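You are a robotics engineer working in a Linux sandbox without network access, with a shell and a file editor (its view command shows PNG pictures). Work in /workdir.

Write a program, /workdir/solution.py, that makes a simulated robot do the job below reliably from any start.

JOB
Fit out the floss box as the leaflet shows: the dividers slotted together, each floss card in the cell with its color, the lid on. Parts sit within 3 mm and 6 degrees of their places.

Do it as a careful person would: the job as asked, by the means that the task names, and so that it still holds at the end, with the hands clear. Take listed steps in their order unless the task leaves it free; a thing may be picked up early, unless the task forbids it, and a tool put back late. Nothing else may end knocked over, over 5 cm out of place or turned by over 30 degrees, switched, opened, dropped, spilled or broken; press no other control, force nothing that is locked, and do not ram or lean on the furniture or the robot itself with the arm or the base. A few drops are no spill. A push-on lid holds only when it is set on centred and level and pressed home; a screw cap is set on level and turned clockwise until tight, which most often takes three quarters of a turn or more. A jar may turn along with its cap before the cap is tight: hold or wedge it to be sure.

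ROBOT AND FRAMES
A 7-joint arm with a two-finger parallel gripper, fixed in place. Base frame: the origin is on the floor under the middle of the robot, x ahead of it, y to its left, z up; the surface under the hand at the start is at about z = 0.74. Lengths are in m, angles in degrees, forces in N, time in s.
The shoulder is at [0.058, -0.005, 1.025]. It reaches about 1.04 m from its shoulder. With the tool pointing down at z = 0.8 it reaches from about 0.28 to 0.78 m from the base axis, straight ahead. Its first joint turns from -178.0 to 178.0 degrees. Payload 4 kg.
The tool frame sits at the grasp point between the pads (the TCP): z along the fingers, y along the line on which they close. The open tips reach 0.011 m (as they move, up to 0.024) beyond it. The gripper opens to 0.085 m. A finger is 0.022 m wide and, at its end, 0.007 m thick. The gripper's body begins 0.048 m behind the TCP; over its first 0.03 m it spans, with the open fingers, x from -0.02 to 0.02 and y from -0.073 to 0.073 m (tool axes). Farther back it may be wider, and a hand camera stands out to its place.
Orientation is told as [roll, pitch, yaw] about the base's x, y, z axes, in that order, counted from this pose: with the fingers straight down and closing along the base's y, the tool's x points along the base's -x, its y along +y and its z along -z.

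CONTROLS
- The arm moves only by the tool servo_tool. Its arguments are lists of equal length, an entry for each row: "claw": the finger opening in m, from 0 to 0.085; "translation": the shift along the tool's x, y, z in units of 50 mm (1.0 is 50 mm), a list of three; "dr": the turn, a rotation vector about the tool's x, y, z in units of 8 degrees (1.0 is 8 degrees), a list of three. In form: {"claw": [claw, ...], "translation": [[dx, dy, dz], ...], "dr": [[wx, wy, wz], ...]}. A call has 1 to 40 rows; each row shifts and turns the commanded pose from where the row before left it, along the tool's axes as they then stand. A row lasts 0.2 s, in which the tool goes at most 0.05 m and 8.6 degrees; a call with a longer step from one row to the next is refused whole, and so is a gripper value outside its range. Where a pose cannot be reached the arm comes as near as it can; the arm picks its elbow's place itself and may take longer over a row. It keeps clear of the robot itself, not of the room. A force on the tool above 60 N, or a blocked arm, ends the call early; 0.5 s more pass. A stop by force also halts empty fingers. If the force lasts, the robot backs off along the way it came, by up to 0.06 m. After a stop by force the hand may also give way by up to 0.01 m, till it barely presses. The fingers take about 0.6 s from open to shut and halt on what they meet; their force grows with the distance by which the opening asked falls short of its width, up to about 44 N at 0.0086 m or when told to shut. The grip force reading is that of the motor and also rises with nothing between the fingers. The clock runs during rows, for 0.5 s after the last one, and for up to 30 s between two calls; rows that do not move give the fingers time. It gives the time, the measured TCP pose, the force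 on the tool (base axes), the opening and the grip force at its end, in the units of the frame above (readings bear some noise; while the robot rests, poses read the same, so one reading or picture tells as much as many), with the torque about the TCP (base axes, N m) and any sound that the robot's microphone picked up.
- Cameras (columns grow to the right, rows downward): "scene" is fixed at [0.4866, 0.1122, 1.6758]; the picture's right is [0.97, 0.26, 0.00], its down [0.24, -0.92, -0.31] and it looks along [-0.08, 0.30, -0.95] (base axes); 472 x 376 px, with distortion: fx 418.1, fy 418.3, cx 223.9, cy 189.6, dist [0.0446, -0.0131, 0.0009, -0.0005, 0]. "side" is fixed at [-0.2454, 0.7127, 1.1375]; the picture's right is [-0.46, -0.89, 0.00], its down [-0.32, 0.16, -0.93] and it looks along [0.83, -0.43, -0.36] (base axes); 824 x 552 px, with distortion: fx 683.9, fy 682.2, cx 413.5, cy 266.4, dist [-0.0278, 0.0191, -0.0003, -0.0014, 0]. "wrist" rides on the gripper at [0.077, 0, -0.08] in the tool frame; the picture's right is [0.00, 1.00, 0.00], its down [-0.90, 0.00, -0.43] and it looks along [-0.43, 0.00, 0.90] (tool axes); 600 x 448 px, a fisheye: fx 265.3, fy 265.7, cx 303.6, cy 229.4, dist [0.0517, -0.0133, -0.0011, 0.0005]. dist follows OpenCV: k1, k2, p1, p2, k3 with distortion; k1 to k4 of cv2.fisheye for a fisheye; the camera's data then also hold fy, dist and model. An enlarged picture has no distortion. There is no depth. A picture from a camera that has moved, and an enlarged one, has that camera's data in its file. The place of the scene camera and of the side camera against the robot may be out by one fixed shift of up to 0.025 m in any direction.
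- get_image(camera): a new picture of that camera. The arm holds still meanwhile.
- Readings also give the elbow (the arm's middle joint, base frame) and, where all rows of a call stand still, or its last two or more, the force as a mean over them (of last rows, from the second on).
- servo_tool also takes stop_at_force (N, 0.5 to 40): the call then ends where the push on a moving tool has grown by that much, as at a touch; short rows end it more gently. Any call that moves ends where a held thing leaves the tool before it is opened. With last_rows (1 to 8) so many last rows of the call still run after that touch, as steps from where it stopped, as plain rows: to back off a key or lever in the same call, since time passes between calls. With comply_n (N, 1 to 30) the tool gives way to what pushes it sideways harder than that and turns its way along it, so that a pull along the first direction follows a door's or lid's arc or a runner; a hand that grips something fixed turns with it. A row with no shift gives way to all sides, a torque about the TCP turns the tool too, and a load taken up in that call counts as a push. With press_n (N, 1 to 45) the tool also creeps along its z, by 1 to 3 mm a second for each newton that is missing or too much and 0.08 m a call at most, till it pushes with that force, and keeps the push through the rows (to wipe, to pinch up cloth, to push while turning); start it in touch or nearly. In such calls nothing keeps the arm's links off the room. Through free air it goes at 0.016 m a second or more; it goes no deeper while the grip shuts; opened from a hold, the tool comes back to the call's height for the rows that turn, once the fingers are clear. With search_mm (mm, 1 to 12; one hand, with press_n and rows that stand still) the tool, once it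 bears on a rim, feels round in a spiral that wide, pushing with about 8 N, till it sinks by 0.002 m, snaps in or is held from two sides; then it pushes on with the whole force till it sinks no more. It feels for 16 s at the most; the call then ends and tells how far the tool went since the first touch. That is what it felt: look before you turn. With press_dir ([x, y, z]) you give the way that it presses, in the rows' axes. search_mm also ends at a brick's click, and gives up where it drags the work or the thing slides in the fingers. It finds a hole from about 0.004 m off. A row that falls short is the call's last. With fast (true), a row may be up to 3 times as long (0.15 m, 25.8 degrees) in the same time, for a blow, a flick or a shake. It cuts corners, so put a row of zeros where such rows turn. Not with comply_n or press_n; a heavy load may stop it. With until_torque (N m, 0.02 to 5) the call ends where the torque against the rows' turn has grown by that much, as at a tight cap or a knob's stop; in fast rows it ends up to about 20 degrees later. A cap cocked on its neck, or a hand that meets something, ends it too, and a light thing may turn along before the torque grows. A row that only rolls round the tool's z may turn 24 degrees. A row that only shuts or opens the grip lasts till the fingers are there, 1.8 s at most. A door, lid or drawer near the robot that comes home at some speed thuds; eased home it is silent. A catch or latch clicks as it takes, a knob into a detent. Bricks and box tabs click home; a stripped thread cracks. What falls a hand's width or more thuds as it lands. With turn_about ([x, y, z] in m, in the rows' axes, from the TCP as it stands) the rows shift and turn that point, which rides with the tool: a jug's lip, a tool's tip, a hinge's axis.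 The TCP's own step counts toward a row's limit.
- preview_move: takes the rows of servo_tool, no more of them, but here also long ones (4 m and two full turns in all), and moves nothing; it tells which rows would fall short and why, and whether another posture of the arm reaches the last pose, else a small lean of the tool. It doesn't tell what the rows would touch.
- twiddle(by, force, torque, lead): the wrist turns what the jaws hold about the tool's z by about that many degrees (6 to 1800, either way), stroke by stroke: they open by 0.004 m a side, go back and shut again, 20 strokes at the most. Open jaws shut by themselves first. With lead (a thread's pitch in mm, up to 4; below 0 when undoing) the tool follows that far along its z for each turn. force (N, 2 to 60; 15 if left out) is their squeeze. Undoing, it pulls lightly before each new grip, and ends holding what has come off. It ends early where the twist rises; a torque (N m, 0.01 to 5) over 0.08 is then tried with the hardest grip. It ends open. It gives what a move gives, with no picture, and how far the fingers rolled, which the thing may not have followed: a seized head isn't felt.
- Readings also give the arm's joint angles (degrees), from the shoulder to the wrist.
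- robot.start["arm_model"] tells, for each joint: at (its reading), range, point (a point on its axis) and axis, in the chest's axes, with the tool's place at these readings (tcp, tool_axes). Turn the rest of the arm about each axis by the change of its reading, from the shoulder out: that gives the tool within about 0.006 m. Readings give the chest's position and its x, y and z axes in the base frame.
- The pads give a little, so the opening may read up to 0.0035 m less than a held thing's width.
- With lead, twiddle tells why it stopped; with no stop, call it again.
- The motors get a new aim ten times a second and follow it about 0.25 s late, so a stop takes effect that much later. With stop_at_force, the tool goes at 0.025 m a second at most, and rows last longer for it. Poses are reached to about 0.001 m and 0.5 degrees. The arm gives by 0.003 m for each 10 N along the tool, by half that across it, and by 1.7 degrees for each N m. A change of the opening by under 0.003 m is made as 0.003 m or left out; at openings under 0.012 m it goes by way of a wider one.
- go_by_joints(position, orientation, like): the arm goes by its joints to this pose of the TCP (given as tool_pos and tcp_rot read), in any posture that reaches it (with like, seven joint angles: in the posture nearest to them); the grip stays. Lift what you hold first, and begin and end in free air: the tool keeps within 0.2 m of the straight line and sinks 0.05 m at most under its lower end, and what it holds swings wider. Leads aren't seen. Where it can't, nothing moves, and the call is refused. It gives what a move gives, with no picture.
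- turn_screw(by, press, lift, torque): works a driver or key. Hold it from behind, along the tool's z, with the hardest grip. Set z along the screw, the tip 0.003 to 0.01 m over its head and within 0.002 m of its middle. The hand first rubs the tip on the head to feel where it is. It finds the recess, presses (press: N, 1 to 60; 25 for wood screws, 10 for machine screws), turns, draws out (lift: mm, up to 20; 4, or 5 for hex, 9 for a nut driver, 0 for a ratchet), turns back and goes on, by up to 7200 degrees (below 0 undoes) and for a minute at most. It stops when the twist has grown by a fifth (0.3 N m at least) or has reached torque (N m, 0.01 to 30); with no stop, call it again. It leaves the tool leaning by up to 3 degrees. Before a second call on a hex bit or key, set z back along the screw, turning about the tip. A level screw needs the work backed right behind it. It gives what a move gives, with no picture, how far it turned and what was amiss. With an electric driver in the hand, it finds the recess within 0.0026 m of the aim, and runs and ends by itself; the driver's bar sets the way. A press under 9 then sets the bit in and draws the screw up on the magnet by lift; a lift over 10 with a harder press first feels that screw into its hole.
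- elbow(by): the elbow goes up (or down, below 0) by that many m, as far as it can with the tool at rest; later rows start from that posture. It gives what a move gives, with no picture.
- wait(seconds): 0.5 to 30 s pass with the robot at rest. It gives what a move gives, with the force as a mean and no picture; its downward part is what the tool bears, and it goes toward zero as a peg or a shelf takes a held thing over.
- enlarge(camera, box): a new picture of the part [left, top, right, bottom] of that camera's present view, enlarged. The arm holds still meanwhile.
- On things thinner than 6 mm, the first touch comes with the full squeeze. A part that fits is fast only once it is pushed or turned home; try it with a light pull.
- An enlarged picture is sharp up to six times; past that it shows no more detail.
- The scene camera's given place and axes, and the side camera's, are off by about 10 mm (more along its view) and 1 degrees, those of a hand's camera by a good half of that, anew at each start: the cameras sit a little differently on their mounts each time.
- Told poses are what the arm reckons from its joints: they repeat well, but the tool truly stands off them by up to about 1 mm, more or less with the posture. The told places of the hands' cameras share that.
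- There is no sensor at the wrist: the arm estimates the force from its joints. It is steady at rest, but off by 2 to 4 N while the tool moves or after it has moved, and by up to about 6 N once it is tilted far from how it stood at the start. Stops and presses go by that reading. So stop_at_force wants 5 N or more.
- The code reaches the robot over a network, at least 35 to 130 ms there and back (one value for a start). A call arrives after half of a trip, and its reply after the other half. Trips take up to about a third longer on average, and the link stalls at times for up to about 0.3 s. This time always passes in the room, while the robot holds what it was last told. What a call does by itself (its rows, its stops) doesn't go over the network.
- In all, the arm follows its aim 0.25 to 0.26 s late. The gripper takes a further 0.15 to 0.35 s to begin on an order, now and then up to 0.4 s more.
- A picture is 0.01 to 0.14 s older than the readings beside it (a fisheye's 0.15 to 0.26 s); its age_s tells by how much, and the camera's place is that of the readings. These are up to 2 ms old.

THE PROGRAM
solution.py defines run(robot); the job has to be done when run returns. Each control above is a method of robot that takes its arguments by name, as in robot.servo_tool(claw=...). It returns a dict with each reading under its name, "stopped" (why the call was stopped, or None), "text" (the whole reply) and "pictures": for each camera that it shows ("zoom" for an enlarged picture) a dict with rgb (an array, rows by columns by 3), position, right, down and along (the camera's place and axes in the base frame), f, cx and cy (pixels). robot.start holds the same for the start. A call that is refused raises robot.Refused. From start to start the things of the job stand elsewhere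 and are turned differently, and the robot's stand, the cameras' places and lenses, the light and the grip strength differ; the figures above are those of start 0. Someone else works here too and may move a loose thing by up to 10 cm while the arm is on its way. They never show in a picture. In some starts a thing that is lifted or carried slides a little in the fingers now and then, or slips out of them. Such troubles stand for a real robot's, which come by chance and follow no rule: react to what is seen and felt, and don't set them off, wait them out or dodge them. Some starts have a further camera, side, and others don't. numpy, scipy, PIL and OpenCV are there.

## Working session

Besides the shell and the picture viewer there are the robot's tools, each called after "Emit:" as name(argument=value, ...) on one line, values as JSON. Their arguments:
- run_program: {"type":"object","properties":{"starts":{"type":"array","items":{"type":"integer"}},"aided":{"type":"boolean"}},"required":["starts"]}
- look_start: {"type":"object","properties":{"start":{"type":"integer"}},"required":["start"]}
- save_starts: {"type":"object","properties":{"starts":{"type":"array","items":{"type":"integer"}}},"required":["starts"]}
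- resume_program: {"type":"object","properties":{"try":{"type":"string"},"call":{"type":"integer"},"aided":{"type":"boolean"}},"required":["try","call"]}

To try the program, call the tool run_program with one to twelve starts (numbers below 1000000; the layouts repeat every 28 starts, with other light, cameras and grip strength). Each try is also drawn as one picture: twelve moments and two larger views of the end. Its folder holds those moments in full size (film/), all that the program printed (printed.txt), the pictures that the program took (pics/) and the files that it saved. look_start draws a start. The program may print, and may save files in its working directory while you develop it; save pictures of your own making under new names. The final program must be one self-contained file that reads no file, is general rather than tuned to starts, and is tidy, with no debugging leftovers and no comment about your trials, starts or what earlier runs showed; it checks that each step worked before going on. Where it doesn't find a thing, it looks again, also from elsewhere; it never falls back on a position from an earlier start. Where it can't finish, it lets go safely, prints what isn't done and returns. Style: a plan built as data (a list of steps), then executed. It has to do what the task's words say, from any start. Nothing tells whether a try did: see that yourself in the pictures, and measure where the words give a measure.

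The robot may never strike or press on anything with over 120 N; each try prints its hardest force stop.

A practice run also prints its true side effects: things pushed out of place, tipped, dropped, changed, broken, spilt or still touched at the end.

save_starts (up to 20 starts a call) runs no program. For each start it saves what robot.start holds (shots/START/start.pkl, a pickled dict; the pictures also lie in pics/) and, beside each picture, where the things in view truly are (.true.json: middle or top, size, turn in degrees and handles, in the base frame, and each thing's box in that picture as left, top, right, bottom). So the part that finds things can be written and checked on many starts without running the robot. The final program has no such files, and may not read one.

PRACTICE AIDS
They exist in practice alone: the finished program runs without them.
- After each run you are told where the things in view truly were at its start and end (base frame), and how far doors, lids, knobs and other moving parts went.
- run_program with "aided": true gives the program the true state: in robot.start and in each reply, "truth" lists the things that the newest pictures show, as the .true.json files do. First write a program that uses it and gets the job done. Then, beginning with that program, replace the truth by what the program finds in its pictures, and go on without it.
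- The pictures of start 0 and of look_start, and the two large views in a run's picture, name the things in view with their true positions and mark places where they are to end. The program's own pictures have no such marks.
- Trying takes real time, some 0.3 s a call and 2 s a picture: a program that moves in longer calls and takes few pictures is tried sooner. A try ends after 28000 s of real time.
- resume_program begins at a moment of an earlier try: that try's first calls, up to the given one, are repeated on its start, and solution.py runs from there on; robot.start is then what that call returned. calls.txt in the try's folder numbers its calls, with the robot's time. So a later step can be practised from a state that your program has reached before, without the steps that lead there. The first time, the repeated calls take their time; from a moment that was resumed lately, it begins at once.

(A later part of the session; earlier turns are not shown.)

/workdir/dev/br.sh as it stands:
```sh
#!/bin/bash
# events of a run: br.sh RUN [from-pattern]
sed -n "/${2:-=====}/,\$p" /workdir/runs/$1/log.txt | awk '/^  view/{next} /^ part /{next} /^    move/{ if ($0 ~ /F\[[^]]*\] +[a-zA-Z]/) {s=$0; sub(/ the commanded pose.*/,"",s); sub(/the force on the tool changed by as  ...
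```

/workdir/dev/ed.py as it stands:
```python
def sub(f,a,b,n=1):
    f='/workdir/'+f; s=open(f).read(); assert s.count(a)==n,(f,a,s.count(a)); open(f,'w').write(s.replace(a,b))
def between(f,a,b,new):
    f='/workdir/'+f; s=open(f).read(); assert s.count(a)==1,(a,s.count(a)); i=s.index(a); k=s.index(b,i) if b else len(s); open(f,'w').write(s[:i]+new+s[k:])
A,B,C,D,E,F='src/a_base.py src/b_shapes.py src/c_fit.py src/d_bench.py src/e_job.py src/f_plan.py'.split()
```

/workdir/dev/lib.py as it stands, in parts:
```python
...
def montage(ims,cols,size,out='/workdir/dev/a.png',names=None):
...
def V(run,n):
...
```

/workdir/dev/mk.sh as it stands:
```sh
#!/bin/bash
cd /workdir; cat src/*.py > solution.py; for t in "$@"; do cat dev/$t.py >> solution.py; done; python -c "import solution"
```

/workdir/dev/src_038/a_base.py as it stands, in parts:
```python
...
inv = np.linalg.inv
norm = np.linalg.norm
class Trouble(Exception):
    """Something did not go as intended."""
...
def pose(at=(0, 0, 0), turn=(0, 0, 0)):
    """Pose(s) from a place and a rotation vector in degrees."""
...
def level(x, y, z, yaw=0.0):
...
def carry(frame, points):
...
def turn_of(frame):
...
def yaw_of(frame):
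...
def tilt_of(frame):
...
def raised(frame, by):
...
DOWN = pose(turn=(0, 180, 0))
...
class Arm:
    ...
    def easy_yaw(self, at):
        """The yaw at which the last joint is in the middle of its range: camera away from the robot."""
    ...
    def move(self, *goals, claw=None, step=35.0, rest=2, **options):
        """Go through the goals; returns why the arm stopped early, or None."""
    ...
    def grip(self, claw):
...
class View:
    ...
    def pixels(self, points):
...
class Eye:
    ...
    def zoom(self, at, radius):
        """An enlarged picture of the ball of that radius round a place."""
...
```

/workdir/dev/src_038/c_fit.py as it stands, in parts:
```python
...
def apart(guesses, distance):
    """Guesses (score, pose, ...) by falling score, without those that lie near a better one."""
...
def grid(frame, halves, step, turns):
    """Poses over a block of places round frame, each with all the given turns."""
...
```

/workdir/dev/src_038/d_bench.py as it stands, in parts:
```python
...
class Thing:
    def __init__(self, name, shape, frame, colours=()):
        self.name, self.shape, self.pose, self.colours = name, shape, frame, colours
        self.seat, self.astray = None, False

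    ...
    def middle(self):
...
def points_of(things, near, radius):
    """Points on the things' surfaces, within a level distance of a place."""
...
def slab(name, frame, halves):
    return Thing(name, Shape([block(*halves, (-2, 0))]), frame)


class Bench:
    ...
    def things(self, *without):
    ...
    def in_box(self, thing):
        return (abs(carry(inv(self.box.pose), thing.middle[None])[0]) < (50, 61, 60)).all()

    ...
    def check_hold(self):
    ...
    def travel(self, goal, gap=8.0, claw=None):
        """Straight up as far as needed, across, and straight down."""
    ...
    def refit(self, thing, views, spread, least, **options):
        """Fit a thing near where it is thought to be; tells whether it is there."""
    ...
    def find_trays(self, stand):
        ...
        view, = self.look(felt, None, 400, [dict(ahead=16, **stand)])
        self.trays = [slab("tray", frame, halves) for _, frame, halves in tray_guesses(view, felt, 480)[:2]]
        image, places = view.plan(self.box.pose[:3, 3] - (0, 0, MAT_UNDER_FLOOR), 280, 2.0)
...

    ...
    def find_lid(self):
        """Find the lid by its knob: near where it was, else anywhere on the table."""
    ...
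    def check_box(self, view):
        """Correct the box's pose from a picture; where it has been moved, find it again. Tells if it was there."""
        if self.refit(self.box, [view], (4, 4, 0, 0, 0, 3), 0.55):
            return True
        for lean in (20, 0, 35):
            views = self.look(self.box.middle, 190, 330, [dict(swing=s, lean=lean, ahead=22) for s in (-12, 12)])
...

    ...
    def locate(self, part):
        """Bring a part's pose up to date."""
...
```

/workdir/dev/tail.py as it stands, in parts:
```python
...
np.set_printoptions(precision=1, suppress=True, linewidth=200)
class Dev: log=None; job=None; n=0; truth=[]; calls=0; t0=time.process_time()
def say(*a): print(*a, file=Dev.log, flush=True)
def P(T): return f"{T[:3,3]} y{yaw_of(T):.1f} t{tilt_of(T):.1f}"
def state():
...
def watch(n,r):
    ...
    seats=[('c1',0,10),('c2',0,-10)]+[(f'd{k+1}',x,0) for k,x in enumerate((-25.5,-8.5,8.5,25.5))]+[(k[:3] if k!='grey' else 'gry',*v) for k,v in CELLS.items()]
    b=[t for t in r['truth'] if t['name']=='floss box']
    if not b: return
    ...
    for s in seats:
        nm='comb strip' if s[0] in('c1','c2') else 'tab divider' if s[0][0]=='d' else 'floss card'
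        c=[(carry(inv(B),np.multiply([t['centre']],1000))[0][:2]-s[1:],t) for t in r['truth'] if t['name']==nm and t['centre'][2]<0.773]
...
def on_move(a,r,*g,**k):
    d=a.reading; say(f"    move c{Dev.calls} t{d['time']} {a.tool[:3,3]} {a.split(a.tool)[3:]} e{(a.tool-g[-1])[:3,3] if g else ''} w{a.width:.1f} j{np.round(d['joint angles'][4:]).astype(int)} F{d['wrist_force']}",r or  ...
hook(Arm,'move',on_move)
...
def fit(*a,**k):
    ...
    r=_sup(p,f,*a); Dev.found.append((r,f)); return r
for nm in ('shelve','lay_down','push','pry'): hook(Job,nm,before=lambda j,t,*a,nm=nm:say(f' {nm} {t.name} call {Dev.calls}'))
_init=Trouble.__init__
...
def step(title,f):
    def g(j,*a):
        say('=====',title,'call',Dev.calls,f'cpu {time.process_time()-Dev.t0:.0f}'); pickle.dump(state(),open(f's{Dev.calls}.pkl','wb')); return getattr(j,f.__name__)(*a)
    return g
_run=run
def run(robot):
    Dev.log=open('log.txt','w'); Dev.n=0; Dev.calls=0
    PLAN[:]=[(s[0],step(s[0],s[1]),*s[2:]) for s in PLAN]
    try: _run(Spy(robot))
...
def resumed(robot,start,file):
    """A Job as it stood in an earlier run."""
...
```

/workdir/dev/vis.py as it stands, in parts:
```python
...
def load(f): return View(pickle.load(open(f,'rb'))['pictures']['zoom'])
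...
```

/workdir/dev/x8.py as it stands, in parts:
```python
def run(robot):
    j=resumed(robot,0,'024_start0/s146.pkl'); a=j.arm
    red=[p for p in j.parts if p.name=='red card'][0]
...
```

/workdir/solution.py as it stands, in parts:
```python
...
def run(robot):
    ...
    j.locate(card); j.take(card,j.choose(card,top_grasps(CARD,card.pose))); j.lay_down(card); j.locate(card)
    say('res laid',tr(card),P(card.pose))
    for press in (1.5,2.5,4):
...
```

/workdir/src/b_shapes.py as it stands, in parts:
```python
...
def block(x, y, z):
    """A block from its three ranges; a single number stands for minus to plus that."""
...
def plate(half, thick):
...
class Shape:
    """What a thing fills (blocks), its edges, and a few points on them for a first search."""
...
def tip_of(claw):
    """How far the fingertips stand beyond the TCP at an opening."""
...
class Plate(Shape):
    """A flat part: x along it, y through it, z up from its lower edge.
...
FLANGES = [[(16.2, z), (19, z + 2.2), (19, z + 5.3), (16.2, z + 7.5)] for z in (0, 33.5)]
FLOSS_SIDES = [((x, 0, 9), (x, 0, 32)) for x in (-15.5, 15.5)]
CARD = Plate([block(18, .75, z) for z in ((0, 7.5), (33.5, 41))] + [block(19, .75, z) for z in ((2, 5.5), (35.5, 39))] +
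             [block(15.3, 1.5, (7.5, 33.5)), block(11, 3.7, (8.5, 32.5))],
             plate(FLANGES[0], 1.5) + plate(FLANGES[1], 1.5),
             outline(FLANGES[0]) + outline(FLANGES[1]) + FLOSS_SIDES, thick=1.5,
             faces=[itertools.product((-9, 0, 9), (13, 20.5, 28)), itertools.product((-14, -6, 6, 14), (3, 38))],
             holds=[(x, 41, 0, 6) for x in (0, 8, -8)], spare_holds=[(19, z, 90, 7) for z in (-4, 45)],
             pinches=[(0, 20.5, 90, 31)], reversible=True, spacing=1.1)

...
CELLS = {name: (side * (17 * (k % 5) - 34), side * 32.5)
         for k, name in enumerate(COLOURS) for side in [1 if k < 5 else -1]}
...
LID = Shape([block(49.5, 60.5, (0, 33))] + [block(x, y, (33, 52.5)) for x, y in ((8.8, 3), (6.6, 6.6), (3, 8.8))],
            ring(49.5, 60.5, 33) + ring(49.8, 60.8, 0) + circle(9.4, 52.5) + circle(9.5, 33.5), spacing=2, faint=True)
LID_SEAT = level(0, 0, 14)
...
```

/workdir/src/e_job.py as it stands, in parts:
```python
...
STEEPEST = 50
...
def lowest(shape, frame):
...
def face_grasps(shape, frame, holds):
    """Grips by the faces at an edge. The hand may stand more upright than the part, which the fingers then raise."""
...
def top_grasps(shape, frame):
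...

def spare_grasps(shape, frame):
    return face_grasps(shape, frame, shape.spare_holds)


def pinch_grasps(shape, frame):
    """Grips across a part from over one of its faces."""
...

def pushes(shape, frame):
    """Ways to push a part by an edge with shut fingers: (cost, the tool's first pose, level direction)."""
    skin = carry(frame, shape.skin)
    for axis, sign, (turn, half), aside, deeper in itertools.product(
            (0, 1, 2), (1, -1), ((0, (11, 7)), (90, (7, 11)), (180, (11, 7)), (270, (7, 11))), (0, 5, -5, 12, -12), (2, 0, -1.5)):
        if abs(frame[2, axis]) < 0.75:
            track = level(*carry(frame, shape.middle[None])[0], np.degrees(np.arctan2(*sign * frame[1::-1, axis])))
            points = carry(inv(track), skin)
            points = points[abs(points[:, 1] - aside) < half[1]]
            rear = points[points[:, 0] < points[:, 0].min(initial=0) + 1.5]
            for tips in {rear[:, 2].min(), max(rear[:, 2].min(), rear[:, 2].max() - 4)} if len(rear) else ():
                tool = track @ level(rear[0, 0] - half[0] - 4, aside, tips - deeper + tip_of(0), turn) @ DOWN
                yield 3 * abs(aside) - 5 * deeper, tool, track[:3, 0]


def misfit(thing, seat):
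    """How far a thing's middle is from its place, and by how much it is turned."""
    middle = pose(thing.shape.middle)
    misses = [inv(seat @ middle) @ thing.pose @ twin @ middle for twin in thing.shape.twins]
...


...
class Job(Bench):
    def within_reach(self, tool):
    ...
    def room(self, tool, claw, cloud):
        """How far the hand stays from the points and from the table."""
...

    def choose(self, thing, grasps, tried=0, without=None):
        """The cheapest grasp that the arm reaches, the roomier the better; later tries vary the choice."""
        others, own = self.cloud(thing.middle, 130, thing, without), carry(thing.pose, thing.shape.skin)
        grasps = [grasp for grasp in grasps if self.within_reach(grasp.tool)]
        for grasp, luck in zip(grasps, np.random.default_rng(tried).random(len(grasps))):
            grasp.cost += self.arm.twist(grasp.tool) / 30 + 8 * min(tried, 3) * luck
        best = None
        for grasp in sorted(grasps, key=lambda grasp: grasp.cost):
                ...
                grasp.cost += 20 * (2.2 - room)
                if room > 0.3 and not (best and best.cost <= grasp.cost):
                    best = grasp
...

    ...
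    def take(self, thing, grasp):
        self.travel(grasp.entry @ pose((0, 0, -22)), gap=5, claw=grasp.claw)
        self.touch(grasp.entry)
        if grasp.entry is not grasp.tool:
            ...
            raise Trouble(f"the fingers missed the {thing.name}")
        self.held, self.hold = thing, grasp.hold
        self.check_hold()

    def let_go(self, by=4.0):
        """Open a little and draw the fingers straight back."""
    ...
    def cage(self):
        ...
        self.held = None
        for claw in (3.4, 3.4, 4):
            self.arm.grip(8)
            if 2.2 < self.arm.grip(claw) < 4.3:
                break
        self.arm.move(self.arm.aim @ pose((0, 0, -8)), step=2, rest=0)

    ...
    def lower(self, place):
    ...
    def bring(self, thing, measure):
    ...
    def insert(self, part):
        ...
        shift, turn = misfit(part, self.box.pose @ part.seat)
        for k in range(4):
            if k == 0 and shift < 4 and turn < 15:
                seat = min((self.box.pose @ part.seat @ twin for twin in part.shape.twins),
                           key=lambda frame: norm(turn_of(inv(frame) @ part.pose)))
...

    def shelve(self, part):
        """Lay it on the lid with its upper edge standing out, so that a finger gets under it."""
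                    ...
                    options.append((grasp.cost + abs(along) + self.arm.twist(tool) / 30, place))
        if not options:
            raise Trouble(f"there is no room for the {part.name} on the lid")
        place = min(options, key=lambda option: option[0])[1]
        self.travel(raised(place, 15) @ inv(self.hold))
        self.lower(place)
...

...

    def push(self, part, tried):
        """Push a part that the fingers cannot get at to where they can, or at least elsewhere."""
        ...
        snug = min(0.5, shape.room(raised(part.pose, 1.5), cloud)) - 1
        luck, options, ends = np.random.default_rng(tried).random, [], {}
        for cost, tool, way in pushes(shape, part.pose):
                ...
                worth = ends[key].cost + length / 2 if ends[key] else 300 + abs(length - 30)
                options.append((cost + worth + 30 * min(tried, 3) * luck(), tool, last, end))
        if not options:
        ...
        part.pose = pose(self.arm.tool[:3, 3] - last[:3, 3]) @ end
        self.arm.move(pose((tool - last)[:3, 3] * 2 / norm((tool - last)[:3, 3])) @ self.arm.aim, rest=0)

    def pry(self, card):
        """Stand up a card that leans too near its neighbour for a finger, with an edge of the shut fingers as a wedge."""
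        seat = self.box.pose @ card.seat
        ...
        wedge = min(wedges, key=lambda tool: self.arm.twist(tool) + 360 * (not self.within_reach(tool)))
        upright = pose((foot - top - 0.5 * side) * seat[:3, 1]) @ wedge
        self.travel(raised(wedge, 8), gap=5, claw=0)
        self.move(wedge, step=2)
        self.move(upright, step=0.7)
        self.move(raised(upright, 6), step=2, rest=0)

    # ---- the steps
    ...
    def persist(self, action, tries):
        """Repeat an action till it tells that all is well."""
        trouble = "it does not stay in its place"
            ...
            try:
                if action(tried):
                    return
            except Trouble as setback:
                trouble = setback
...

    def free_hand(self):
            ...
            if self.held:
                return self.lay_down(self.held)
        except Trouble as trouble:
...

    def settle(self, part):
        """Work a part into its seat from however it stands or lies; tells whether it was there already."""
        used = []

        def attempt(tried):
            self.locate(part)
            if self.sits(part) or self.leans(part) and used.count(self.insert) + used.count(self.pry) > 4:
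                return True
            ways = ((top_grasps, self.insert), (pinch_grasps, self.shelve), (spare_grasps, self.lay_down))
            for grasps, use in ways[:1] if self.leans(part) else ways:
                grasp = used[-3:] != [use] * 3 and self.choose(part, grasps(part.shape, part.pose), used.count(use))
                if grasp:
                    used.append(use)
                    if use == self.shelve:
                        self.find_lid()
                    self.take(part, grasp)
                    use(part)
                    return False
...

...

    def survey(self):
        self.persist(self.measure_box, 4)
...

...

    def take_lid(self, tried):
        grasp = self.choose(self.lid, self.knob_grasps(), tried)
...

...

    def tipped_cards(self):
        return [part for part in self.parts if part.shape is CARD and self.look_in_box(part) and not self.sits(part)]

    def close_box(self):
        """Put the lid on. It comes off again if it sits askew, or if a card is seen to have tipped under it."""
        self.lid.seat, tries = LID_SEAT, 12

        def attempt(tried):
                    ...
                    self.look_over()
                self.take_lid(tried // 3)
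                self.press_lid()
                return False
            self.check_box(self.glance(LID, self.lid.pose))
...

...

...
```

View /workdir/dev/a.png

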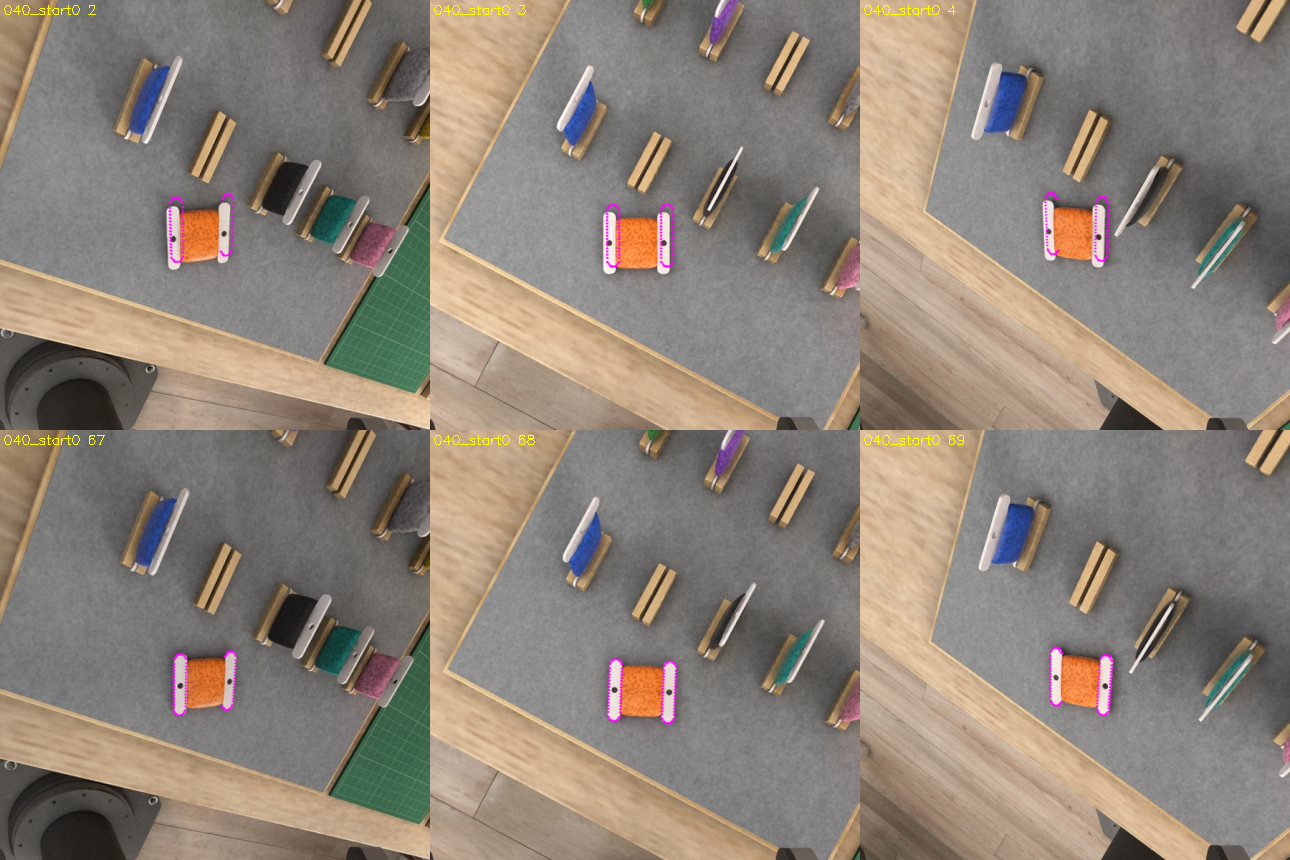

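```bash
cd /workdir; sed -n '/===== lid/,$p' runs/038_start7/log.txt | grep -v "^  view" | cut -c1-200 | sed -n 8,24p; cat dev/x7.py | head -30; grep -h "sound\|click" runs/03[5-8]*/log.txt | head -5; grep -c . runs/037_start0/log.txt; sed -n '/===== lid/,$p' runs/038_start0/log.txt | grep -v "^  view" | grep -n "lay_down\|TROUBLE\| lid \|take" | cut -c1-120
```

```text
    move c394 t560.1 [705.8 250.8 813.3] [-0.2  0.2  0.  -5.9] e w19.9 j[-5 78 -4] F[1.0, -0.5, -1.8]  
    move c395 t564.8 [433.8 378.1 861. ] [ 0.   0.3  0.  59.9] e[-0.7 -0.3  1.3] w19.9 j[12 57 51] F[1.8, 0.4, -2.2]  
  refit box v[120] q0.51 False [434.8 378.3 748.8] y-44.4 t0.0 d[ 0.3  0.  -0. ][0. 0. 0.] ERR[0.5 0.4 0.3] ty-45.0 tt0
    move c397 t569.1 [373.9 243.4 955.2] [22.3 -4.4  0.   9.7] e[1.2 0.4 1.2] w19.9 j[-24  40  41] F[1.2, 0.3, -1.1]  
    move c399 t572.0 [302.  311.7 955.1] [  5.3 -22.1   0.   -8.8] e[ 0.1 -0.1  0.7] w19.9 j[ 30  40 -44] F[2.2, -1.1, -0.5]  
    move c401 t579.8 [429.5 381.5 859.4] [-0.1  0.3  0.  59.1] e[-0.7 -0.6 -0.3] w19.9 j[21 58 44] F[0.7, -1.0, -1.6]  
  refit box v[123] q0.53 False [430.  382.8 748.8] y-44.5 t0.0 d[-0.6  0.4 -0. ][ 0.  -0.  -0.2] ERR[-3.8  4.1  0.3] ty-45.0 tt0
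    move c403 t584.2 [370.5 246.4 954.6] [22.4 -4.5  0.   9.7] e[0.7 0.4 0.6] w19.9 j[-19  38  35] F[1.1, -0.2, -2.2]  
    move c405 t587.0 [298.  314.  954.7] [  5.9 -22.    0.   -8.8] e[-0.3 -0.1  0.3] w19.9 j[ 34  41 -48] F[1.4, 1.0, -2.0]  
    move c407 t594.7 [433.1 377.8 858.9] [ 0.   0.2  0.  59.7] e[-1.1 -0.6 -0.8] w19.9 j[29 61 38] F[0.7, -0.6, -0.7]  
  refit box v[126] q0.64 True [434.7 378.2 748.8] y-44.4 t0.0 d[ 0.5  0.3 -0. ][ 0.  -0.   0.1] ERR[0.7 0.2 0.3] ty-45.0 tt0
  lid hold [ 0.4  0.  62.6] [ -0.5  -0.  150.3] q0.86
    move c410 t596.4 [434.8 377.2 857.6] [ 0.   0.2  0.  60.4] e[-0.2 -0.3 -0.8] w19.9 j[29 61 39] F[1.3, -0.3, -0.5]  
    move c411 t598.4 [434.4 377.5 838.2] [-0.1  0.2  0.  60.3] e[-0.6  0.  -0.2] w19.9 j[30 58 38] F[0.9, 0.2, -0.8]  
    move c412 t599.6 [434.5 377.5 837.9] [ 0.   0.2  0.  60.3] e[-0.5  0.   0.5] w19.9 j[30 58 38] F[0.9, 0.2, -0.8]  
    move c413 t602.4 [434.7 377.8 828.1] [-0.1  0.2  0.  60.3] e[-0.3  0.3 -0.3] w19.9 j[31 57 38] F[0.5, -0.1, -1.3]  
    move c414 t605.4 [435.  378.  825.8] [-0.  -0.  -0.  60.2] e[ 0.   0.5 12.4] w19.9 j[31 56 37] F[-0.3, -1.2, -0.5] stopped in row 12: the force on the tool changed by as much as was asked; the com
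def run(robot):
    j=resumed(robot,0,'024_start0/s290.pkl')
    for p in j.parts: p.colours=[(200,200,200),(200,200,200)]
    try:
        j.put_lid_on()
    except Exception: say(traceback.format_exc())
    j.stand_clear()
93
1:===== lid call 522 cpu 88
4: lid [668.4 307.5 750. ] y44.9 t0.0 0.6756543517112732
5: take lid w19 lean 0 cost 2 claw 36 scoop False
19:  lid hold [-1.7 -0.1 63.5] [  0.3   0.  150.4] q0.61
26:  lid hold [-1.7  1.2 61.8] [ -1.9   3.5 141.7] q0.64
34:  lid hold [-1.6  1.4 62.6] [ -1.7   3.6 141.3] q0.84
41:  lid hold [-1.5  1.5 63.1] [ -1.5   3.8 141.1] q0.81
49:  lid hold [-1.4  1.8 62.8] [ -1.3   3.8 140.6] q0.83
55:TROUBLE the lid does not go on
56: lay_down lid call 579
66: lid [599.7 327.4 749.7] y71.1 t0.0 0.6833289861679077
147: take lid w19 lean 0 cost 1 claw 36 scoop False
153:  lid hold [ 0.5 -1.6 64.9] [  1.5  -3.4 134.9] q0.83
161:  lid hold [ 0.6 -1.6 65.3] [  1.6  -3.2 134.8] q0.82
169:  lid hold [ 0.5 -1.6 65. ] [  1.6  -3.2 134.8] q0.83
179:  lid hold [ 0.9 -3.1 67.2] [  2.2  -3.8 134.6] q0.80
190: lid [465.8 406.9 763. ] y135.7 t0.0 0.6544557809829712
247: take lid w19 lean 0 cost 0 claw 36 scoop False
251: lay_down lid call 705
260: lid [599.3 327.8 749.9] y-58.2 t0.0 0.5888518691062927
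289: take red card w1.5 lean 6 cost 5 claw 6.5 scoop False
304: take red card w1.5 lean 10 cost 9 claw 12 scoop False
445: take green card w1.5 lean 12 cost 33 claw 6.5 scoop False
467: take teal card w1.5 lean 0 cost 26 claw 10 scoop True
508: take blue card w1.5 lean 7 cost 5 claw 6.5 scoop False
522: take blue card w1.5 lean 6 cost 13 claw 6.5 scoop False
542: take purple card w1.5 lean 0 cost 31 claw 10 scoop True
565: take pink card w1.5 lean 0 cost 27 claw 10 scoop True
589: take grey card w1.5 lean 0 cost 28 claw 10 scoop True
612: take black card w1.5 lean 7 cost 0 claw 12 scoop False
671: take yellow card w1.5 lean 0 cost 41 claw 10 scoop True
712: take purple card w1.5 lean 0 cost 32 claw 10 scoop True
828: take lid w19 lean 0 cost 2 claw 36 scoop False
834:  lid hold [ 0.9  0.  63.3] [   0.2   -0.2 -104.8] q0.80
846: lid [465.4 406.6 762.9] y136.3 t0.0 0.6587545871734619
904: take lid w19 lean 0 cost 3 claw 36 scoop False
908: lay_down lid call 1087
917: lid [599.7 328.3 749.5] y151.6 t0.0 0.6093693971633911
980: take purple card w1.5 lean 0 cost 36 claw 10 scoop True
1074: take blue card w1.5 lean 7 cost 5 claw 16 scoop False
1192: take lid w19 lean 0 cost 2 claw 36 scoop False
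1198:  lid hold [-0.2  0.1 62.5] [-0.  -0.  75.2] q0.82
1209: lid [464.  405.2 763.5] y136.3 t0.0 0.710121750831604
```

```bash
cd /workdir; cat > /tmp/e2.py <<'E'
exec(open('/workdir/dev/ed.py').read())
between(B,"CARD = Plate(","             plate(FLANGES[0], 1.5)","""CARD = Plate([block(18, .75, (0, 41)), block(19, .75, (2, 39)), block(15.3, 1.5, (7.5, 33.5)), block(11, 3.7, (8.5, 32.5))],
""")
sub(B,"pinches=[(0, 20.5, 90, 31)]","pinches=[(0, 20.5, 90, 38), (0, 20.5, 0, 41)]")
sub(D,"self.seat, self.astray = None, False","self.seat, self.astray, self.missed = None, False, 0")
sub(D,"Shape([block(*halves, (-2, 0))])","Shape([block(*halves, (-5, 0))])")
sub(D,'slab("tray", frame, halves) for','slab("tray", frame, np.add(halves, 3)) for')
sub(D,"""        if self.refit(self.box, [view], (4, 4, 0, 0, 0, 3), 0.55):
            return True
""","""        if self.refit(self.box, [view], (4, 4, 0, 0, 0, 3), 0.42 if self.in_box(self.lid) else 0.55):
            return True
        if self.held is self.lid:
            raise Trouble("the box is not to be seen under the lid")
""")
sub(D,"(abs(carry(inv(self.box.pose), thing.middle[None])[0]) < (50, 61, 60)).all()","(abs(carry(inv(self.box.pose), thing.middle[None])[0]) < (50, 61, 90 if thing is self.lid else 60)).all()")

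between(E,"def pushes(","def misfit(",'''def pushes(shape, frame):
    """Ways to push a part by an edge with shut fingers: (cost, the tool's first pose, level direction)."""
    skin = carry(frame, shape.skin)
    for axis, sign, turn, aside, deeper in itertools.product(
            (0, 1, 2), (1, -1), (0, 90, 180, 270), (0, 5, -5, 12, -12), (2, 0, -1.5)):
        if abs(frame[2, axis]) < 0.75:
            track = level(*carry(frame, shape.middle[None])[0], np.degrees(np.arctan2(*sign * frame[1::-1, axis])))
            along, across = (7, 11) if turn % 180 else (11, 7)
            points = carry(inv(track), skin)
            points = points[abs(points[:, 1] - aside) < across]
            rear = points[points[:, 0] < points[:, 0].min(initial=0) + 1.5]
            for tips in {rear[:, 2].min(), max(rear[:, 2].min(), rear[:, 2].max() - 4)} if len(rear) else ():
                tool = track @ level(rear[0, 0] - along - 4, aside, tips - deeper + tip_of(0), turn) @ DOWN
                for skew in (0, 25, -25):
                    yield 3 * abs(aside) - 5 * deeper + abs(skew), tool, (track @ level(0, 0, 0, skew))[:3, 0]


''')
between(E,"    def choose(","        others, own",'''    def choose(self, thing, grasps, without=None, suits=bool):
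        """The cheapest grasp that the arm reaches and that suits, the roomier the better; misses vary the choice."""
''')
sub(E,"np.random.default_rng(tried).random(len(grasps))):","np.random.default_rng(thing.missed).random(len(grasps))):")
sub(E,"+ 8 * min(tried, 3) * luck\n","+ 12 * min(thing.missed, 2) * luck\n")
sub(E,"if room > 0.3 and not (best and best.cost <= grasp.cost):","if room > 0.3 and not (best and best.cost <= grasp.cost) and suits(grasp):")
sub(E,"""        self.travel(grasp.entry @ pose((0, 0, -22)), gap=5, claw=grasp.claw)
""","""        thing.missed += 1
        self.travel(grasp.entry @ pose((0, 0, -22)), gap=5, claw=grasp.claw)
""")
sub(E,"self.held, self.hold = thing, grasp.hold\n","self.held, self.hold, thing.missed = thing, grasp.hold, 0\n")
sub(E,"""        for claw in (3.4, 3.4, 4):
            self.arm.grip(8)
            if 2.2 < self.arm.grip(claw) < 4.3:
                break
""","""        for tried in range(6):
            self.arm.grip(7 + 0.2 * tried)
            if 2.1 < self.arm.grip(3.2 + 0.2 * tried) < 3.8 + 0.3 * tried:
                break
""")
sub(E,"""        for k in range(4):
            if k == 0 and shift < 4 and turn < 15:
""","""        for nearly in (shift < 4 and turn < 15, False):
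            if nearly:
""")
between(E,"    def shelve(","    def push(",'''    def shelves(self, part):
        """Places on the lid where a part's upper edge stands out so that a finger gets under it, best first."""
        shape, cloud, options = part.shape, self.cloud(self.lid.middle, 150, part), []
        inset = shape.height - min(13, 0.44 * shape.height)
        for (k, half), along in itertools.product(enumerate(LID.high[[1, 0, 1, 0]]), (0, 18, -18)):
            place = self.lid.pose @ level(0, 0, 33, 90 * k) @ pose((along, half - inset, shape.high[1]), (-90, 0, 0))
            grasp = self.choose(Thing(part.name, shape, place), top_grasps(shape, place), without=part)
            if grasp and shape.room(raised(place, 3), cloud) > 1:
                options.append((grasp.cost + abs(along), place))
        return [place @ twin for _, place in apart(options, -1) for twin in shape.twins]

    def put_down(self, thing):
        """Put it on a free stretch of felt. Held from above it is pressed upright, else laid as flat as the hand allows."""
        spots = np.vstack([grid(tray.pose, (*(tray.shape.high[:2] - 50), 0), 10, [np.eye(4)])[:, :3, 3] for tray in self.trays])
        free = cdist(spots[:, :2], points_of(self.things(), self.box.middle, 600)[::7, :2]).min(1)
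        order = np.argsort(norm(spots - self.arm.tool[:3, 3], axis=1) / 20 + norm(spots[:, :2], axis=1) / 20 - np.minimum(free, 70))
        upright = tilt_of(DOWN @ self.hold) < 35
        attitudes = ([level(0, 0, 0, yaw_of(DOWN @ self.hold)) @ inv(self.hold)] if upright else
                     [pose(turn=(roll, 0, 0)) @ DOWN for roll in ((STEEPEST, -STEEPEST) if self.arm.width < 10 else (0,))])
        for spot, turn, attitude in itertools.product(spots[order], (0, 45, -45, 90, -90), attitudes):
            tool = level(0, 0, 0, self.arm.easy_yaw(spot) + turn) @ attitude
            tool[:3, 3] += spot - carry(tool @ self.hold, thing.shape.middle[None])[0]
            tool = raised(tool, spot[2] - lowest(thing.shape, tool @ self.hold))
            cloud = self.cloud(spot, 160)
            if (self.within_reach(tool) and self.room(raised(tool, 5), self.arm.width + 10, cloud) > 3 and
                    thing.shape.room(raised(tool @ self.hold, 5), cloud) > 3):
                self.travel(raised(tool, 18))
                self.arm.move(raised(tool, -5), step=2, stop_at_force=12, rest=1)
                self.check_hold()
                self.cage() if upright and thing.shape is CARD else self.let_go(10)
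                thing.pose, thing.astray = tool @ self.hold, not upright
                return
        raise Trouble(f"there is no room to put the {thing.name} down")

    # ---- ways to get a part nearer to its seat; each tells whether it could be tried

    def by_top(self, part):
        """Take it by its upper edge. The camera cannot tell how a long part sits that the fingers have raised."""
        grasp = self.choose(part, top_grasps(part.shape, part.pose))
        if grasp:
            standing = part.pose[2, 2] > 0.95 or part.shape is CARD
            self.take(part, grasp)
            self.insert(part) if standing else self.put_down(part)
        return grasp

    def by_pinch(self, part):
        """Take it across where it lies flat, and lay it on the lid with its upper edge standing out."""
        if not self.choose(part, pinch_grasps(part.shape, part.pose)):
            return None
        self.find_lid()
        shelves, cloud = self.shelves(part), self.cloud(self.lid.middle, 200, part)

        def shelf(grasp):
            return [place for place in shelves for tool in [place @ inv(grasp.hold)]
                    if self.within_reach(tool) and self.room(raised(tool, 4), grasp.width + 8, cloud) > 1.5]

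        grasp = self.choose(part, pinch_grasps(part.shape, part.pose), suits=shelf)
        if grasp:
            place = shelf(grasp)[0]
            self.take(part, grasp)
            self.travel(raised(place, 15) @ inv(self.hold))
            self.lower(place)
            self.let_go(8)
        return grasp

    def by_other_edge(self, part):
        grasp = self.choose(part, face_grasps(part.shape, part.pose, part.shape.spare_holds))
        if grasp:
            self.take(part, grasp)
            self.put_down(part)
        return grasp

''')
sub(E,'''def spare_grasps(shape, frame):
    return face_grasps(shape, frame, shape.spare_holds)


''','')
sub(E,"    def push(self, part, tried):","    def push(self, part):")
sub(E,"luck, options, ends = np.random.default_rng(tried).random, [], {}","luck, options, ends = np.random.default_rng(part.pushed).random, [], {}")
sub(E,"30 * min(tried, 3) * luck()","30 * min(part.pushed, 3) * luck()")
sub(D,"self.seat, self.astray, self.missed = None, False, 0","self.seat, self.astray, self.missed, self.pushed = None, False, 0, 0")
sub(E,"""        if not options:
            raise Trouble(f"there is no room to take the {part.name}")
        _, tool, last, end = min(options, key=lambda option: option[0])
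""","""        part.missed, part.pushed = 0, part.pushed + 1
        if not options:
            return False
        _, tool, last, end = min(options, key=lambda option: option[0])
""")
sub(E,"@ self.arm.aim, rest=0)\n\n    def pry","@ self.arm.aim, rest=0)\n        return True\n\n    def pry")
sub(E,'''"""Stand up a card that leans too near its neighbour for a finger, with an edge of the shut fingers as a wedge."""''','''"""Tip a card away from a neighbour that leaves no room for a finger, with an edge of the shut fingers as a wedge."""''')
sub(E,"upright = pose((foot - top - 0.5 * side) * seat[:3, 1]) @ wedge\n","over = pose((foot - top - 2.8 * side) * seat[:3, 1]) @ wedge\n        card.missed = 0\n")
sub(E,"""        self.move(upright, step=0.7)
        self.move(raised(upright, 6), step=2, rest=0)
""","""        self.move(over, step=0.7)
        self.move(raised(over, 6), step=2, rest=0)
        return True
""")
sub(E,"return self.lay_down(self.held)","return self.put_down(self.held)")
between(E,"        used = []\n","    def survey(",'''
        def attempt(tried):
            self.locate(part)
            if self.sits(part) or self.leans(part) and tried > 6:
                return True
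            ways = [self.by_top, self.pry] if self.leans(part) else [self.by_top, self.by_pinch, self.by_other_edge, self.push]
            if not any(way(part) for way in (ways if part.missed < 3 else ways[::-1])):
                raise Trouble(f"there is no room to take the {part.name}")
            return False

        return self.persist(attempt, 20) == 0

''')
sub(E,'''        """Repeat an action till it tells that all is well."""''','''        """Repeat an action till it tells that all is well; gives the number of tries before that one."""''')
sub(E,"""                if action(tried):
                    return
""","""                if action(tried):
                    return tried
""")
between(E,"    def take_lid(","    def tipped_cards(",'''    def take_lid(self):
        grasp = self.choose(self.lid, self.knob_grasps())
        if not grasp:
            raise Trouble("the lid's knob is out of reach")
        self.take(self.lid, grasp)

    def measure_lid(self):
        """See how the lid hangs in the fingers. Its tilt cannot be told, so one that has slid needs a fresh grip."""
        frame, quality = fit(LID, self.lid.pose, [self.eye.zoom(self.lid.middle, 90)], (3, 3, 2, 0.4, 0.4, 15),
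                             rounds=5, tries=1500)
        slide = inv(self.lid.pose) @ frame
        if quality < 0.45 or norm(slide[:2, 3]) > 2.5 or norm(turn_of(slide)) > 4:
            raise Trouble("the lid has slid in the fingers")
        self.lid.pose, self.hold = frame, inv(self.arm.tool) @ frame

    def press_lid(self):
        """Lower the lid over the rim and press it home."""
        home = self.bring(self.lid, self.measure_lid) @ inv(self.hold)
        self.move(raised(home, 13), step=6)
        self.move(raised(home, 12), step=1)
        if not self.arm.move(raised(home, 3), step=1, stop_at_force=7, rest=1):
            self.arm.move(raised(home, -12), step=1, stop_at_force=14, rest=1)
        self.check_hold()
        if self.arm.tool[2, 3] > home[2, 3] + 2.5:
            raise Trouble("the lid does not go on")
        self.let_go(14)

''')
sub(E,"self.take_lid(tried // 3)\n                self.press_lid()","self.take_lid()\n                self.press_lid()")
sub(E,"""            self.take_lid(tried // 3)
            self.lay_down(self.lid)
""","""            self.take_lid()
            self.put_down(self.lid)
""")
sub(E,"self.lid.seat, tries = LID_SEAT, 12","self.lid.seat, tries = LID_SEAT, 16")
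sub('dev/tail.py',"for nm in ('shelve','lay_down','push','pry')","for nm in ('shelves','put_down','push','pry')")
E
python /tmp/e2.py; dev/mk.sh tail; sed -n '/def settle/,/def survey/p' src/e_job.py
```

```text
    def settle(self, part):
        """Work a part into its seat from however it stands or lies; tells whether it was there already."""

        def attempt(tried):
            self.locate(part)
            if self.sits(part) or self.leans(part) and tried > 6:
                return True
            ways = [self.by_top, self.pry] if self.leans(part) else [self.by_top, self.by_pinch, self.by_other_edge, self.push]
            if not any(way(part) for way in (ways if part.missed < 3 else ways[::-1])):
                raise Trouble(f"there is no room to take the {part.name}")
            return False

        return self.persist(attempt, 20) == 0

    def survey(self):
```

```bash
cd /workdir; python - <<'E'
exec(open('/workdir/dev/ed.py').read())
sub(E,"options.append((grasp.cost + abs(along), place))","options.append((-grasp.cost - abs(along), place))")
sub('dev/tail.py',"pickle.dump(state(),open(f's{Dev.calls}.pkl','wb')); return getattr(j,f.__name__)(*a)","""pickle.dump(state(),open(f's{Dev.calls}.pkl','wb'))
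        try: return getattr(j,f.__name__)(*a)
        except Trouble as e:
            say('FAILED',title,e)
            if not Dev.go_on or f.__name__!='fit_in': raise
            [setattr(p,'seat',None) for p in j.parts if p.seat is a[1]]""")
sub('dev/tail.py',"class Dev: log=None;","class Dev: go_on=False; log=None;")
E
echo "Dev.go_on=True" >> dev/drop.py
cat > dev/x9.py <<'E'
def run(robot):
    j=resumed(robot,0,'024_start0/s146.pkl'); a=j.arm
    for t in j.trays: t.shape=slab('tray',t.pose,t.shape.high[:2]+3).shape
    def tr(p):
        t=min((x for x in Dev.truth if x['name']=='floss card'),key=lambda x:norm(np.multiply(x['centre'],1000)-p.middle)); return t['centre'],t['yaw'],t['tilt']
    try:
        for nm in ('orange','yellow'):
            card=[p for p in j.parts if p.name==nm+' card'][0]
            j.locate(card); j.take(card,j.choose(card,top_grasps(CARD,card.pose)))
            if nm=='orange': j.hold=j.hold@pose((0,0,41),(180,0,0)); j.hold=j.hold@pose((0,0,0),(0,0,0))
            j.put_down(card); say('res laid',tr(card),P(card.pose))
            card.seat=level(*CELLS[nm],0,90)
            j.settle(card); say('res end',tr(card))
        j.find_lid(); j.lid.seat=LID_SEAT; j.take_lid(); lg=j.let_go; j.let_go=lambda *a:None; j.press_lid()
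        for f in (10,20,30,38):
            a.move(rest=8,press_n=f); say('res press',f,a.tool[2,3],a.reading['wrist_force'],a.reading['text'][:400].replace('\n',' ') if f==38 else '')
        a.aim=a.tool; a.move(raised(a.tool,25),step=2); say('res lifted',[t for t in Dev.truth if t['name']=='floss box'],a.reading['wrist_force'])
    except Exception: say(traceback.format_exc())
E
dev/mk.sh tail x9
```

```text
(no output)
```

Emit:
resume_program(try="024_start0", call=146, aided=true)

```text
start 0: the program ran to its end; ended at 434 s after 99 calls; force stops 0; side effects: floss lid is still touched; picture: runs/041_start0/film.png
truly, at the start (base frame, m): floss box middle [0.47, 0.414, 0.758], turned -45.0 degrees; comb strip middle [0.619, 0.145, 0.762], turned 45.0 degrees; comb strip middle [0.649, 0.115, 0.762], turned 45.0 degrees; tab divider middle [0.499, 0.265, 0.769], turned -45.0 degrees; tab divider middle [0.529, 0.235, 0.769], turned -45.0 degrees; tab divider middle [0.558, 0.205, 0.769], turned -45.0 degrees; tab divider middle [0.588, 0.176, 0.769], turned -45.0 degrees; floss card middle [0.337, 0.604, 0.77], turned -45.0 degrees; floss card middle [0.237, 0.569, 0.77], turned -45.0 degrees; floss card middle [0.402, 0.538, 0.77], turned -45.0 degrees; floss card middle [0.272, 0.669, 0.77], turned -45.0 degrees; floss card middle [0.302, 0.504, 0.77], turned -45.0 degrees; floss card middle [0.27, 0.536, 0.77], turned -45.0 degrees; floss card middle [0.369, 0.571, 0.77], turned -45.0 degrees; floss card middle [0.335, 0.471, 0.77], turned -45.0 degrees; floss card middle [0.304, 0.636, 0.77], turned -45.0 degrees
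truly, at the end (base frame, m): floss box middle [0.534, 0.448, 0.758], turned -44.0 degrees; comb strip middle [0.541, 0.456, 0.76], turned -44.0 degrees; comb strip middle [0.527, 0.442, 0.76], turned -44.0 degrees; tab divider middle [0.516, 0.466, 0.767], turned -44.0 degrees; tab divider middle [0.528, 0.455, 0.768], turned -44.0 degrees; tab divider middle [0.54, 0.443, 0.768], turned -44.0 degrees; tab divider middle [0.553, 0.431, 0.767], turned -44.0 degrees; floss card middle [0.533, 0.496, 0.769], turned -44.0 degrees; floss card middle [0.544, 0.486, 0.769], turned -44.0 degrees; floss card middle [0.557, 0.473, 0.769], turned -44.0 degrees; floss card middle [0.272, 0.669, 0.77], turned -45.0 degrees; floss card middle [0.302, 0.504, 0.77], turned -45.0 degrees; floss card middle [0.27, 0.536, 0.77], turned -45.0 degrees; floss card middle [0.369, 0.571, 0.77], turned -45.0 degrees; floss card middle [0.335, 0.471, 0.77], turned -45.0 degrees; floss card middle [0.304, 0.636, 0.77], turned -45.0 degrees
```

```bash
cd /workdir; dev/br.sh 041_start0 "view 1 "; grep "^res" runs/041_start0/log.txt | tail -2 | cut -c1-600
```

```text
 put_down orange card call 5
 move c7 t260.2 [183.1 524.  786.3] [-14.4 -48.3  -0.   -3.3] e[-2.1  0.7  3.2] w1.5 j[ 48  80 -52] F[-4.9, -0.4, 7.9] it fell short 
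res laid ([0.209, 0.517, 0.754], -81.0, 90) [198.3 519.4 776.7] y-106.6 t130.0
 move c10 t264.3 [172.6 526.8 815. ] [-14.4 -47.9  -0.   -4.4] e[ 1.3 -0.7 -3. ] w12.1 j[ 47  83 -50] F[-2.6, -3.0, 2.5] it fell short 
 search orange card 7 v4 at [213.3 514.9] 1.31 0.59/0.64* 0.58/0.64 0.57/0.64 0.38/0.65 [188.7 522.6 754.6] y73.3 t90.4 ERR[-0.7 -0.2  0.4] ty-81.0 tt90
 lid [668.5 307.9 749.8] y45.0 t0.0 0.7120075821876526
 shelves orange card call 21
 search orange card 7 v9 at [630.7 345.4] 1.29 0.55/0.76* [644.9 331.1 787.2] y-135.3 t90.1 ERR[-0.6 -0.3  0.1] ty124.0 tt90
 take orange card w1.5 lean 50 cost 79 claw 16.5 scoop False
  TILT c46 servo_tool ora -0.2/180
res end ([0.545, 0.484, 0.769], -44.0, 180)
 put_down yellow card call 56
 move c58 t365.6 [276.9 451.7 809.5] [ 0.  -0.1  0.  -0.2] e[-0.   0.4  5.9] w1.5 j[ 15  46 -12] F[-0.7, -1.0, 4.2] stopped in row 13: touch
res laid ([0.277, 0.452, 0.77], -26.0, 0) [276.9 451.3 749.8] y-115.6 t0.0
  TILT c74 servo_tool ora -3.0/171
res end ([0.557, 0.472, 0.769], -44.0, 0)
 lid [668.5 308.2 750.3] y45.7 t0.0 0.7145547866821289
  lid hold [ 0.4 -0.4 64. ] [ -0.3  -0.1 150. ] q0.80
 move c94 t421.7 [533.9 448.1 826.8] [ 0.3  0.1  0.  62. ] e[-0.   1.1 12.6] w20.1 j[16 70 54] F[-1.5, -1.0, 2.6] stopped in row 16: touch
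res press 10 826.8 [-2.1, -1.8, 8.1] 
res press 20 826.7 [-4.4, -4.3, 18.8] 
res press 30 826.6 [-6.2, -5.6, 28.7] 
res press 38 826.2 [-8.4, -7.9, 36.9] time: 430.4 tool_pos: [0.5352, 0.4488, 0.8262] tcp_rot: [0.5, 0.6, -74.5] wrist_force: [-8.4, -7.9, 36.9] mean force: [-8.74, -
 move c99 t433.9 [534.2 447.5 826.4] [ 0.5 -0.3  0.  62. ] e[ -1.   -1.3 -24.8] w20.1 j[16 69 54] F[1.8, -0.1, 4.1] it fell short 
res lifted [{'name': 'floss box', 'centre': [0.534, 0.448, 0.758], 'size': [0.1, 0.122, 0.03], 'yaw': -44.0, 'tilt': 0, 'foot_top_z': [0.743, 0.772]}] [1.8, -0.1, 4.
res press 38 826.2 [-8.4, -7.9, 36.9] time: 430.4 tool_pos: [0.5352, 0.4488, 0.8262] tcp_rot: [0.5, 0.6, -74.5] wrist_force: [-8.4, -7.9, 36.9] mean force: [-8.74, -8.13, 35.92] moment: [-0.11, 0.25, 0.17] gripper_width: 0.0201 gripper_force: 44.2 joint angles: [36.4, 59.5, -17.9, 52.4, 16.1, 69.4, 54.2] elbow: [0.354, 0.21, 1.2399] joints allow a turn about the tool's z of: [260.0, -130.0] chest position: [-0.0006, -0.0005, 1.0247] c
res lifted [{'name': 'floss box', 'centre': [0.534, 0.448, 0.758], 'size': [0.1, 0.122, 0.03], 'yaw': -44.0, 'tilt': 0, 'foot_top_z': [0.743, 0.772]}] [1.8, -0.1, 4.1]
```

```bash
cd /workdir; cat > dev/u9.py <<'E'
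exec(open('/workdir/dev/lib.py').read())
ims=[];names=[]
for run,n,m in (('041',3,5),('041',8,10),('041',9,10),('040',68,70)):
    v=V(run,n); 
    try: st=V(run,m).state
    except Exception: st=v.state
    T=[T for nm,T,_ in (st if m!=10 else v.state)['parts'] if nm=='orange card'][0]
    t=np.arange(-32,32,.15); P=np.stack(np.broadcast_arrays(t[None],0.,20.5-t[:,None]),-1)
    uv=v.pixels(carry(T,P.reshape(-1,3))).reshape(len(t),len(t),2).astype(np.float32)
    ims.append(cv2.remap(v.rgb,uv[...,0],uv[...,1],cv2.INTER_CUBIC)); names.append(f'{run} {n}')
montage(ims,4,400,names=names)
E
python dev/u9.py; ls start0/pics; python -c "
import json;d=json.load(open('/workdir/shots/0/pics/000_scene.true.json'));print(json.dumps(d)[:900])"
```

```text
000_scene.json
000_scene.png
000_side.json
000_side.png
000_wrist.json
000_wrist.png
{"time_s": 0.0, "things": [{"name": "floss box", "centre": [0.47, 0.414, 0.758], "size": [0.1, 0.122, 0.03], "yaw": -45.0, "tilt": 0, "foot_top_z": [0.743, 0.772], "box": [213, 170, 284, 235]}, {"name": "comb strip", "centre": [0.619, 0.145, 0.762], "size": [0.085, 0.004, 0.024], "yaw": 45.0, "tilt": 0, "foot_top_z": [0.75, 0.774], "box": [274, 331, 312, 357]}, {"name": "comb strip", "centre": [0.649, 0.115, 0.762], "size": [0.085, 0.004, 0.024], "yaw": 45.0, "tilt": 0, "foot_top_z": [0.75, 0.774], "box": [288, 350, 325, 375]}, {"name": "tab divider", "centre": [0.499, 0.265, 0.769], "size": [0.004, 0.105, 0.038], "yaw": -45.0, "tilt": 0, "foot_top_z": [0.75, 0.788], "box": [224, 255, 268, 285]}, {"name": "tab divider", "centre": [0.529, 0.235, 0.769], "size": [0.004, 0.105, 0.038], "yaw": -45.0, "tilt": 0, "foot_top_z": [0.75, 0.788], "box": [235, 273, 279, 302]}, {"name": "tab divider"
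```

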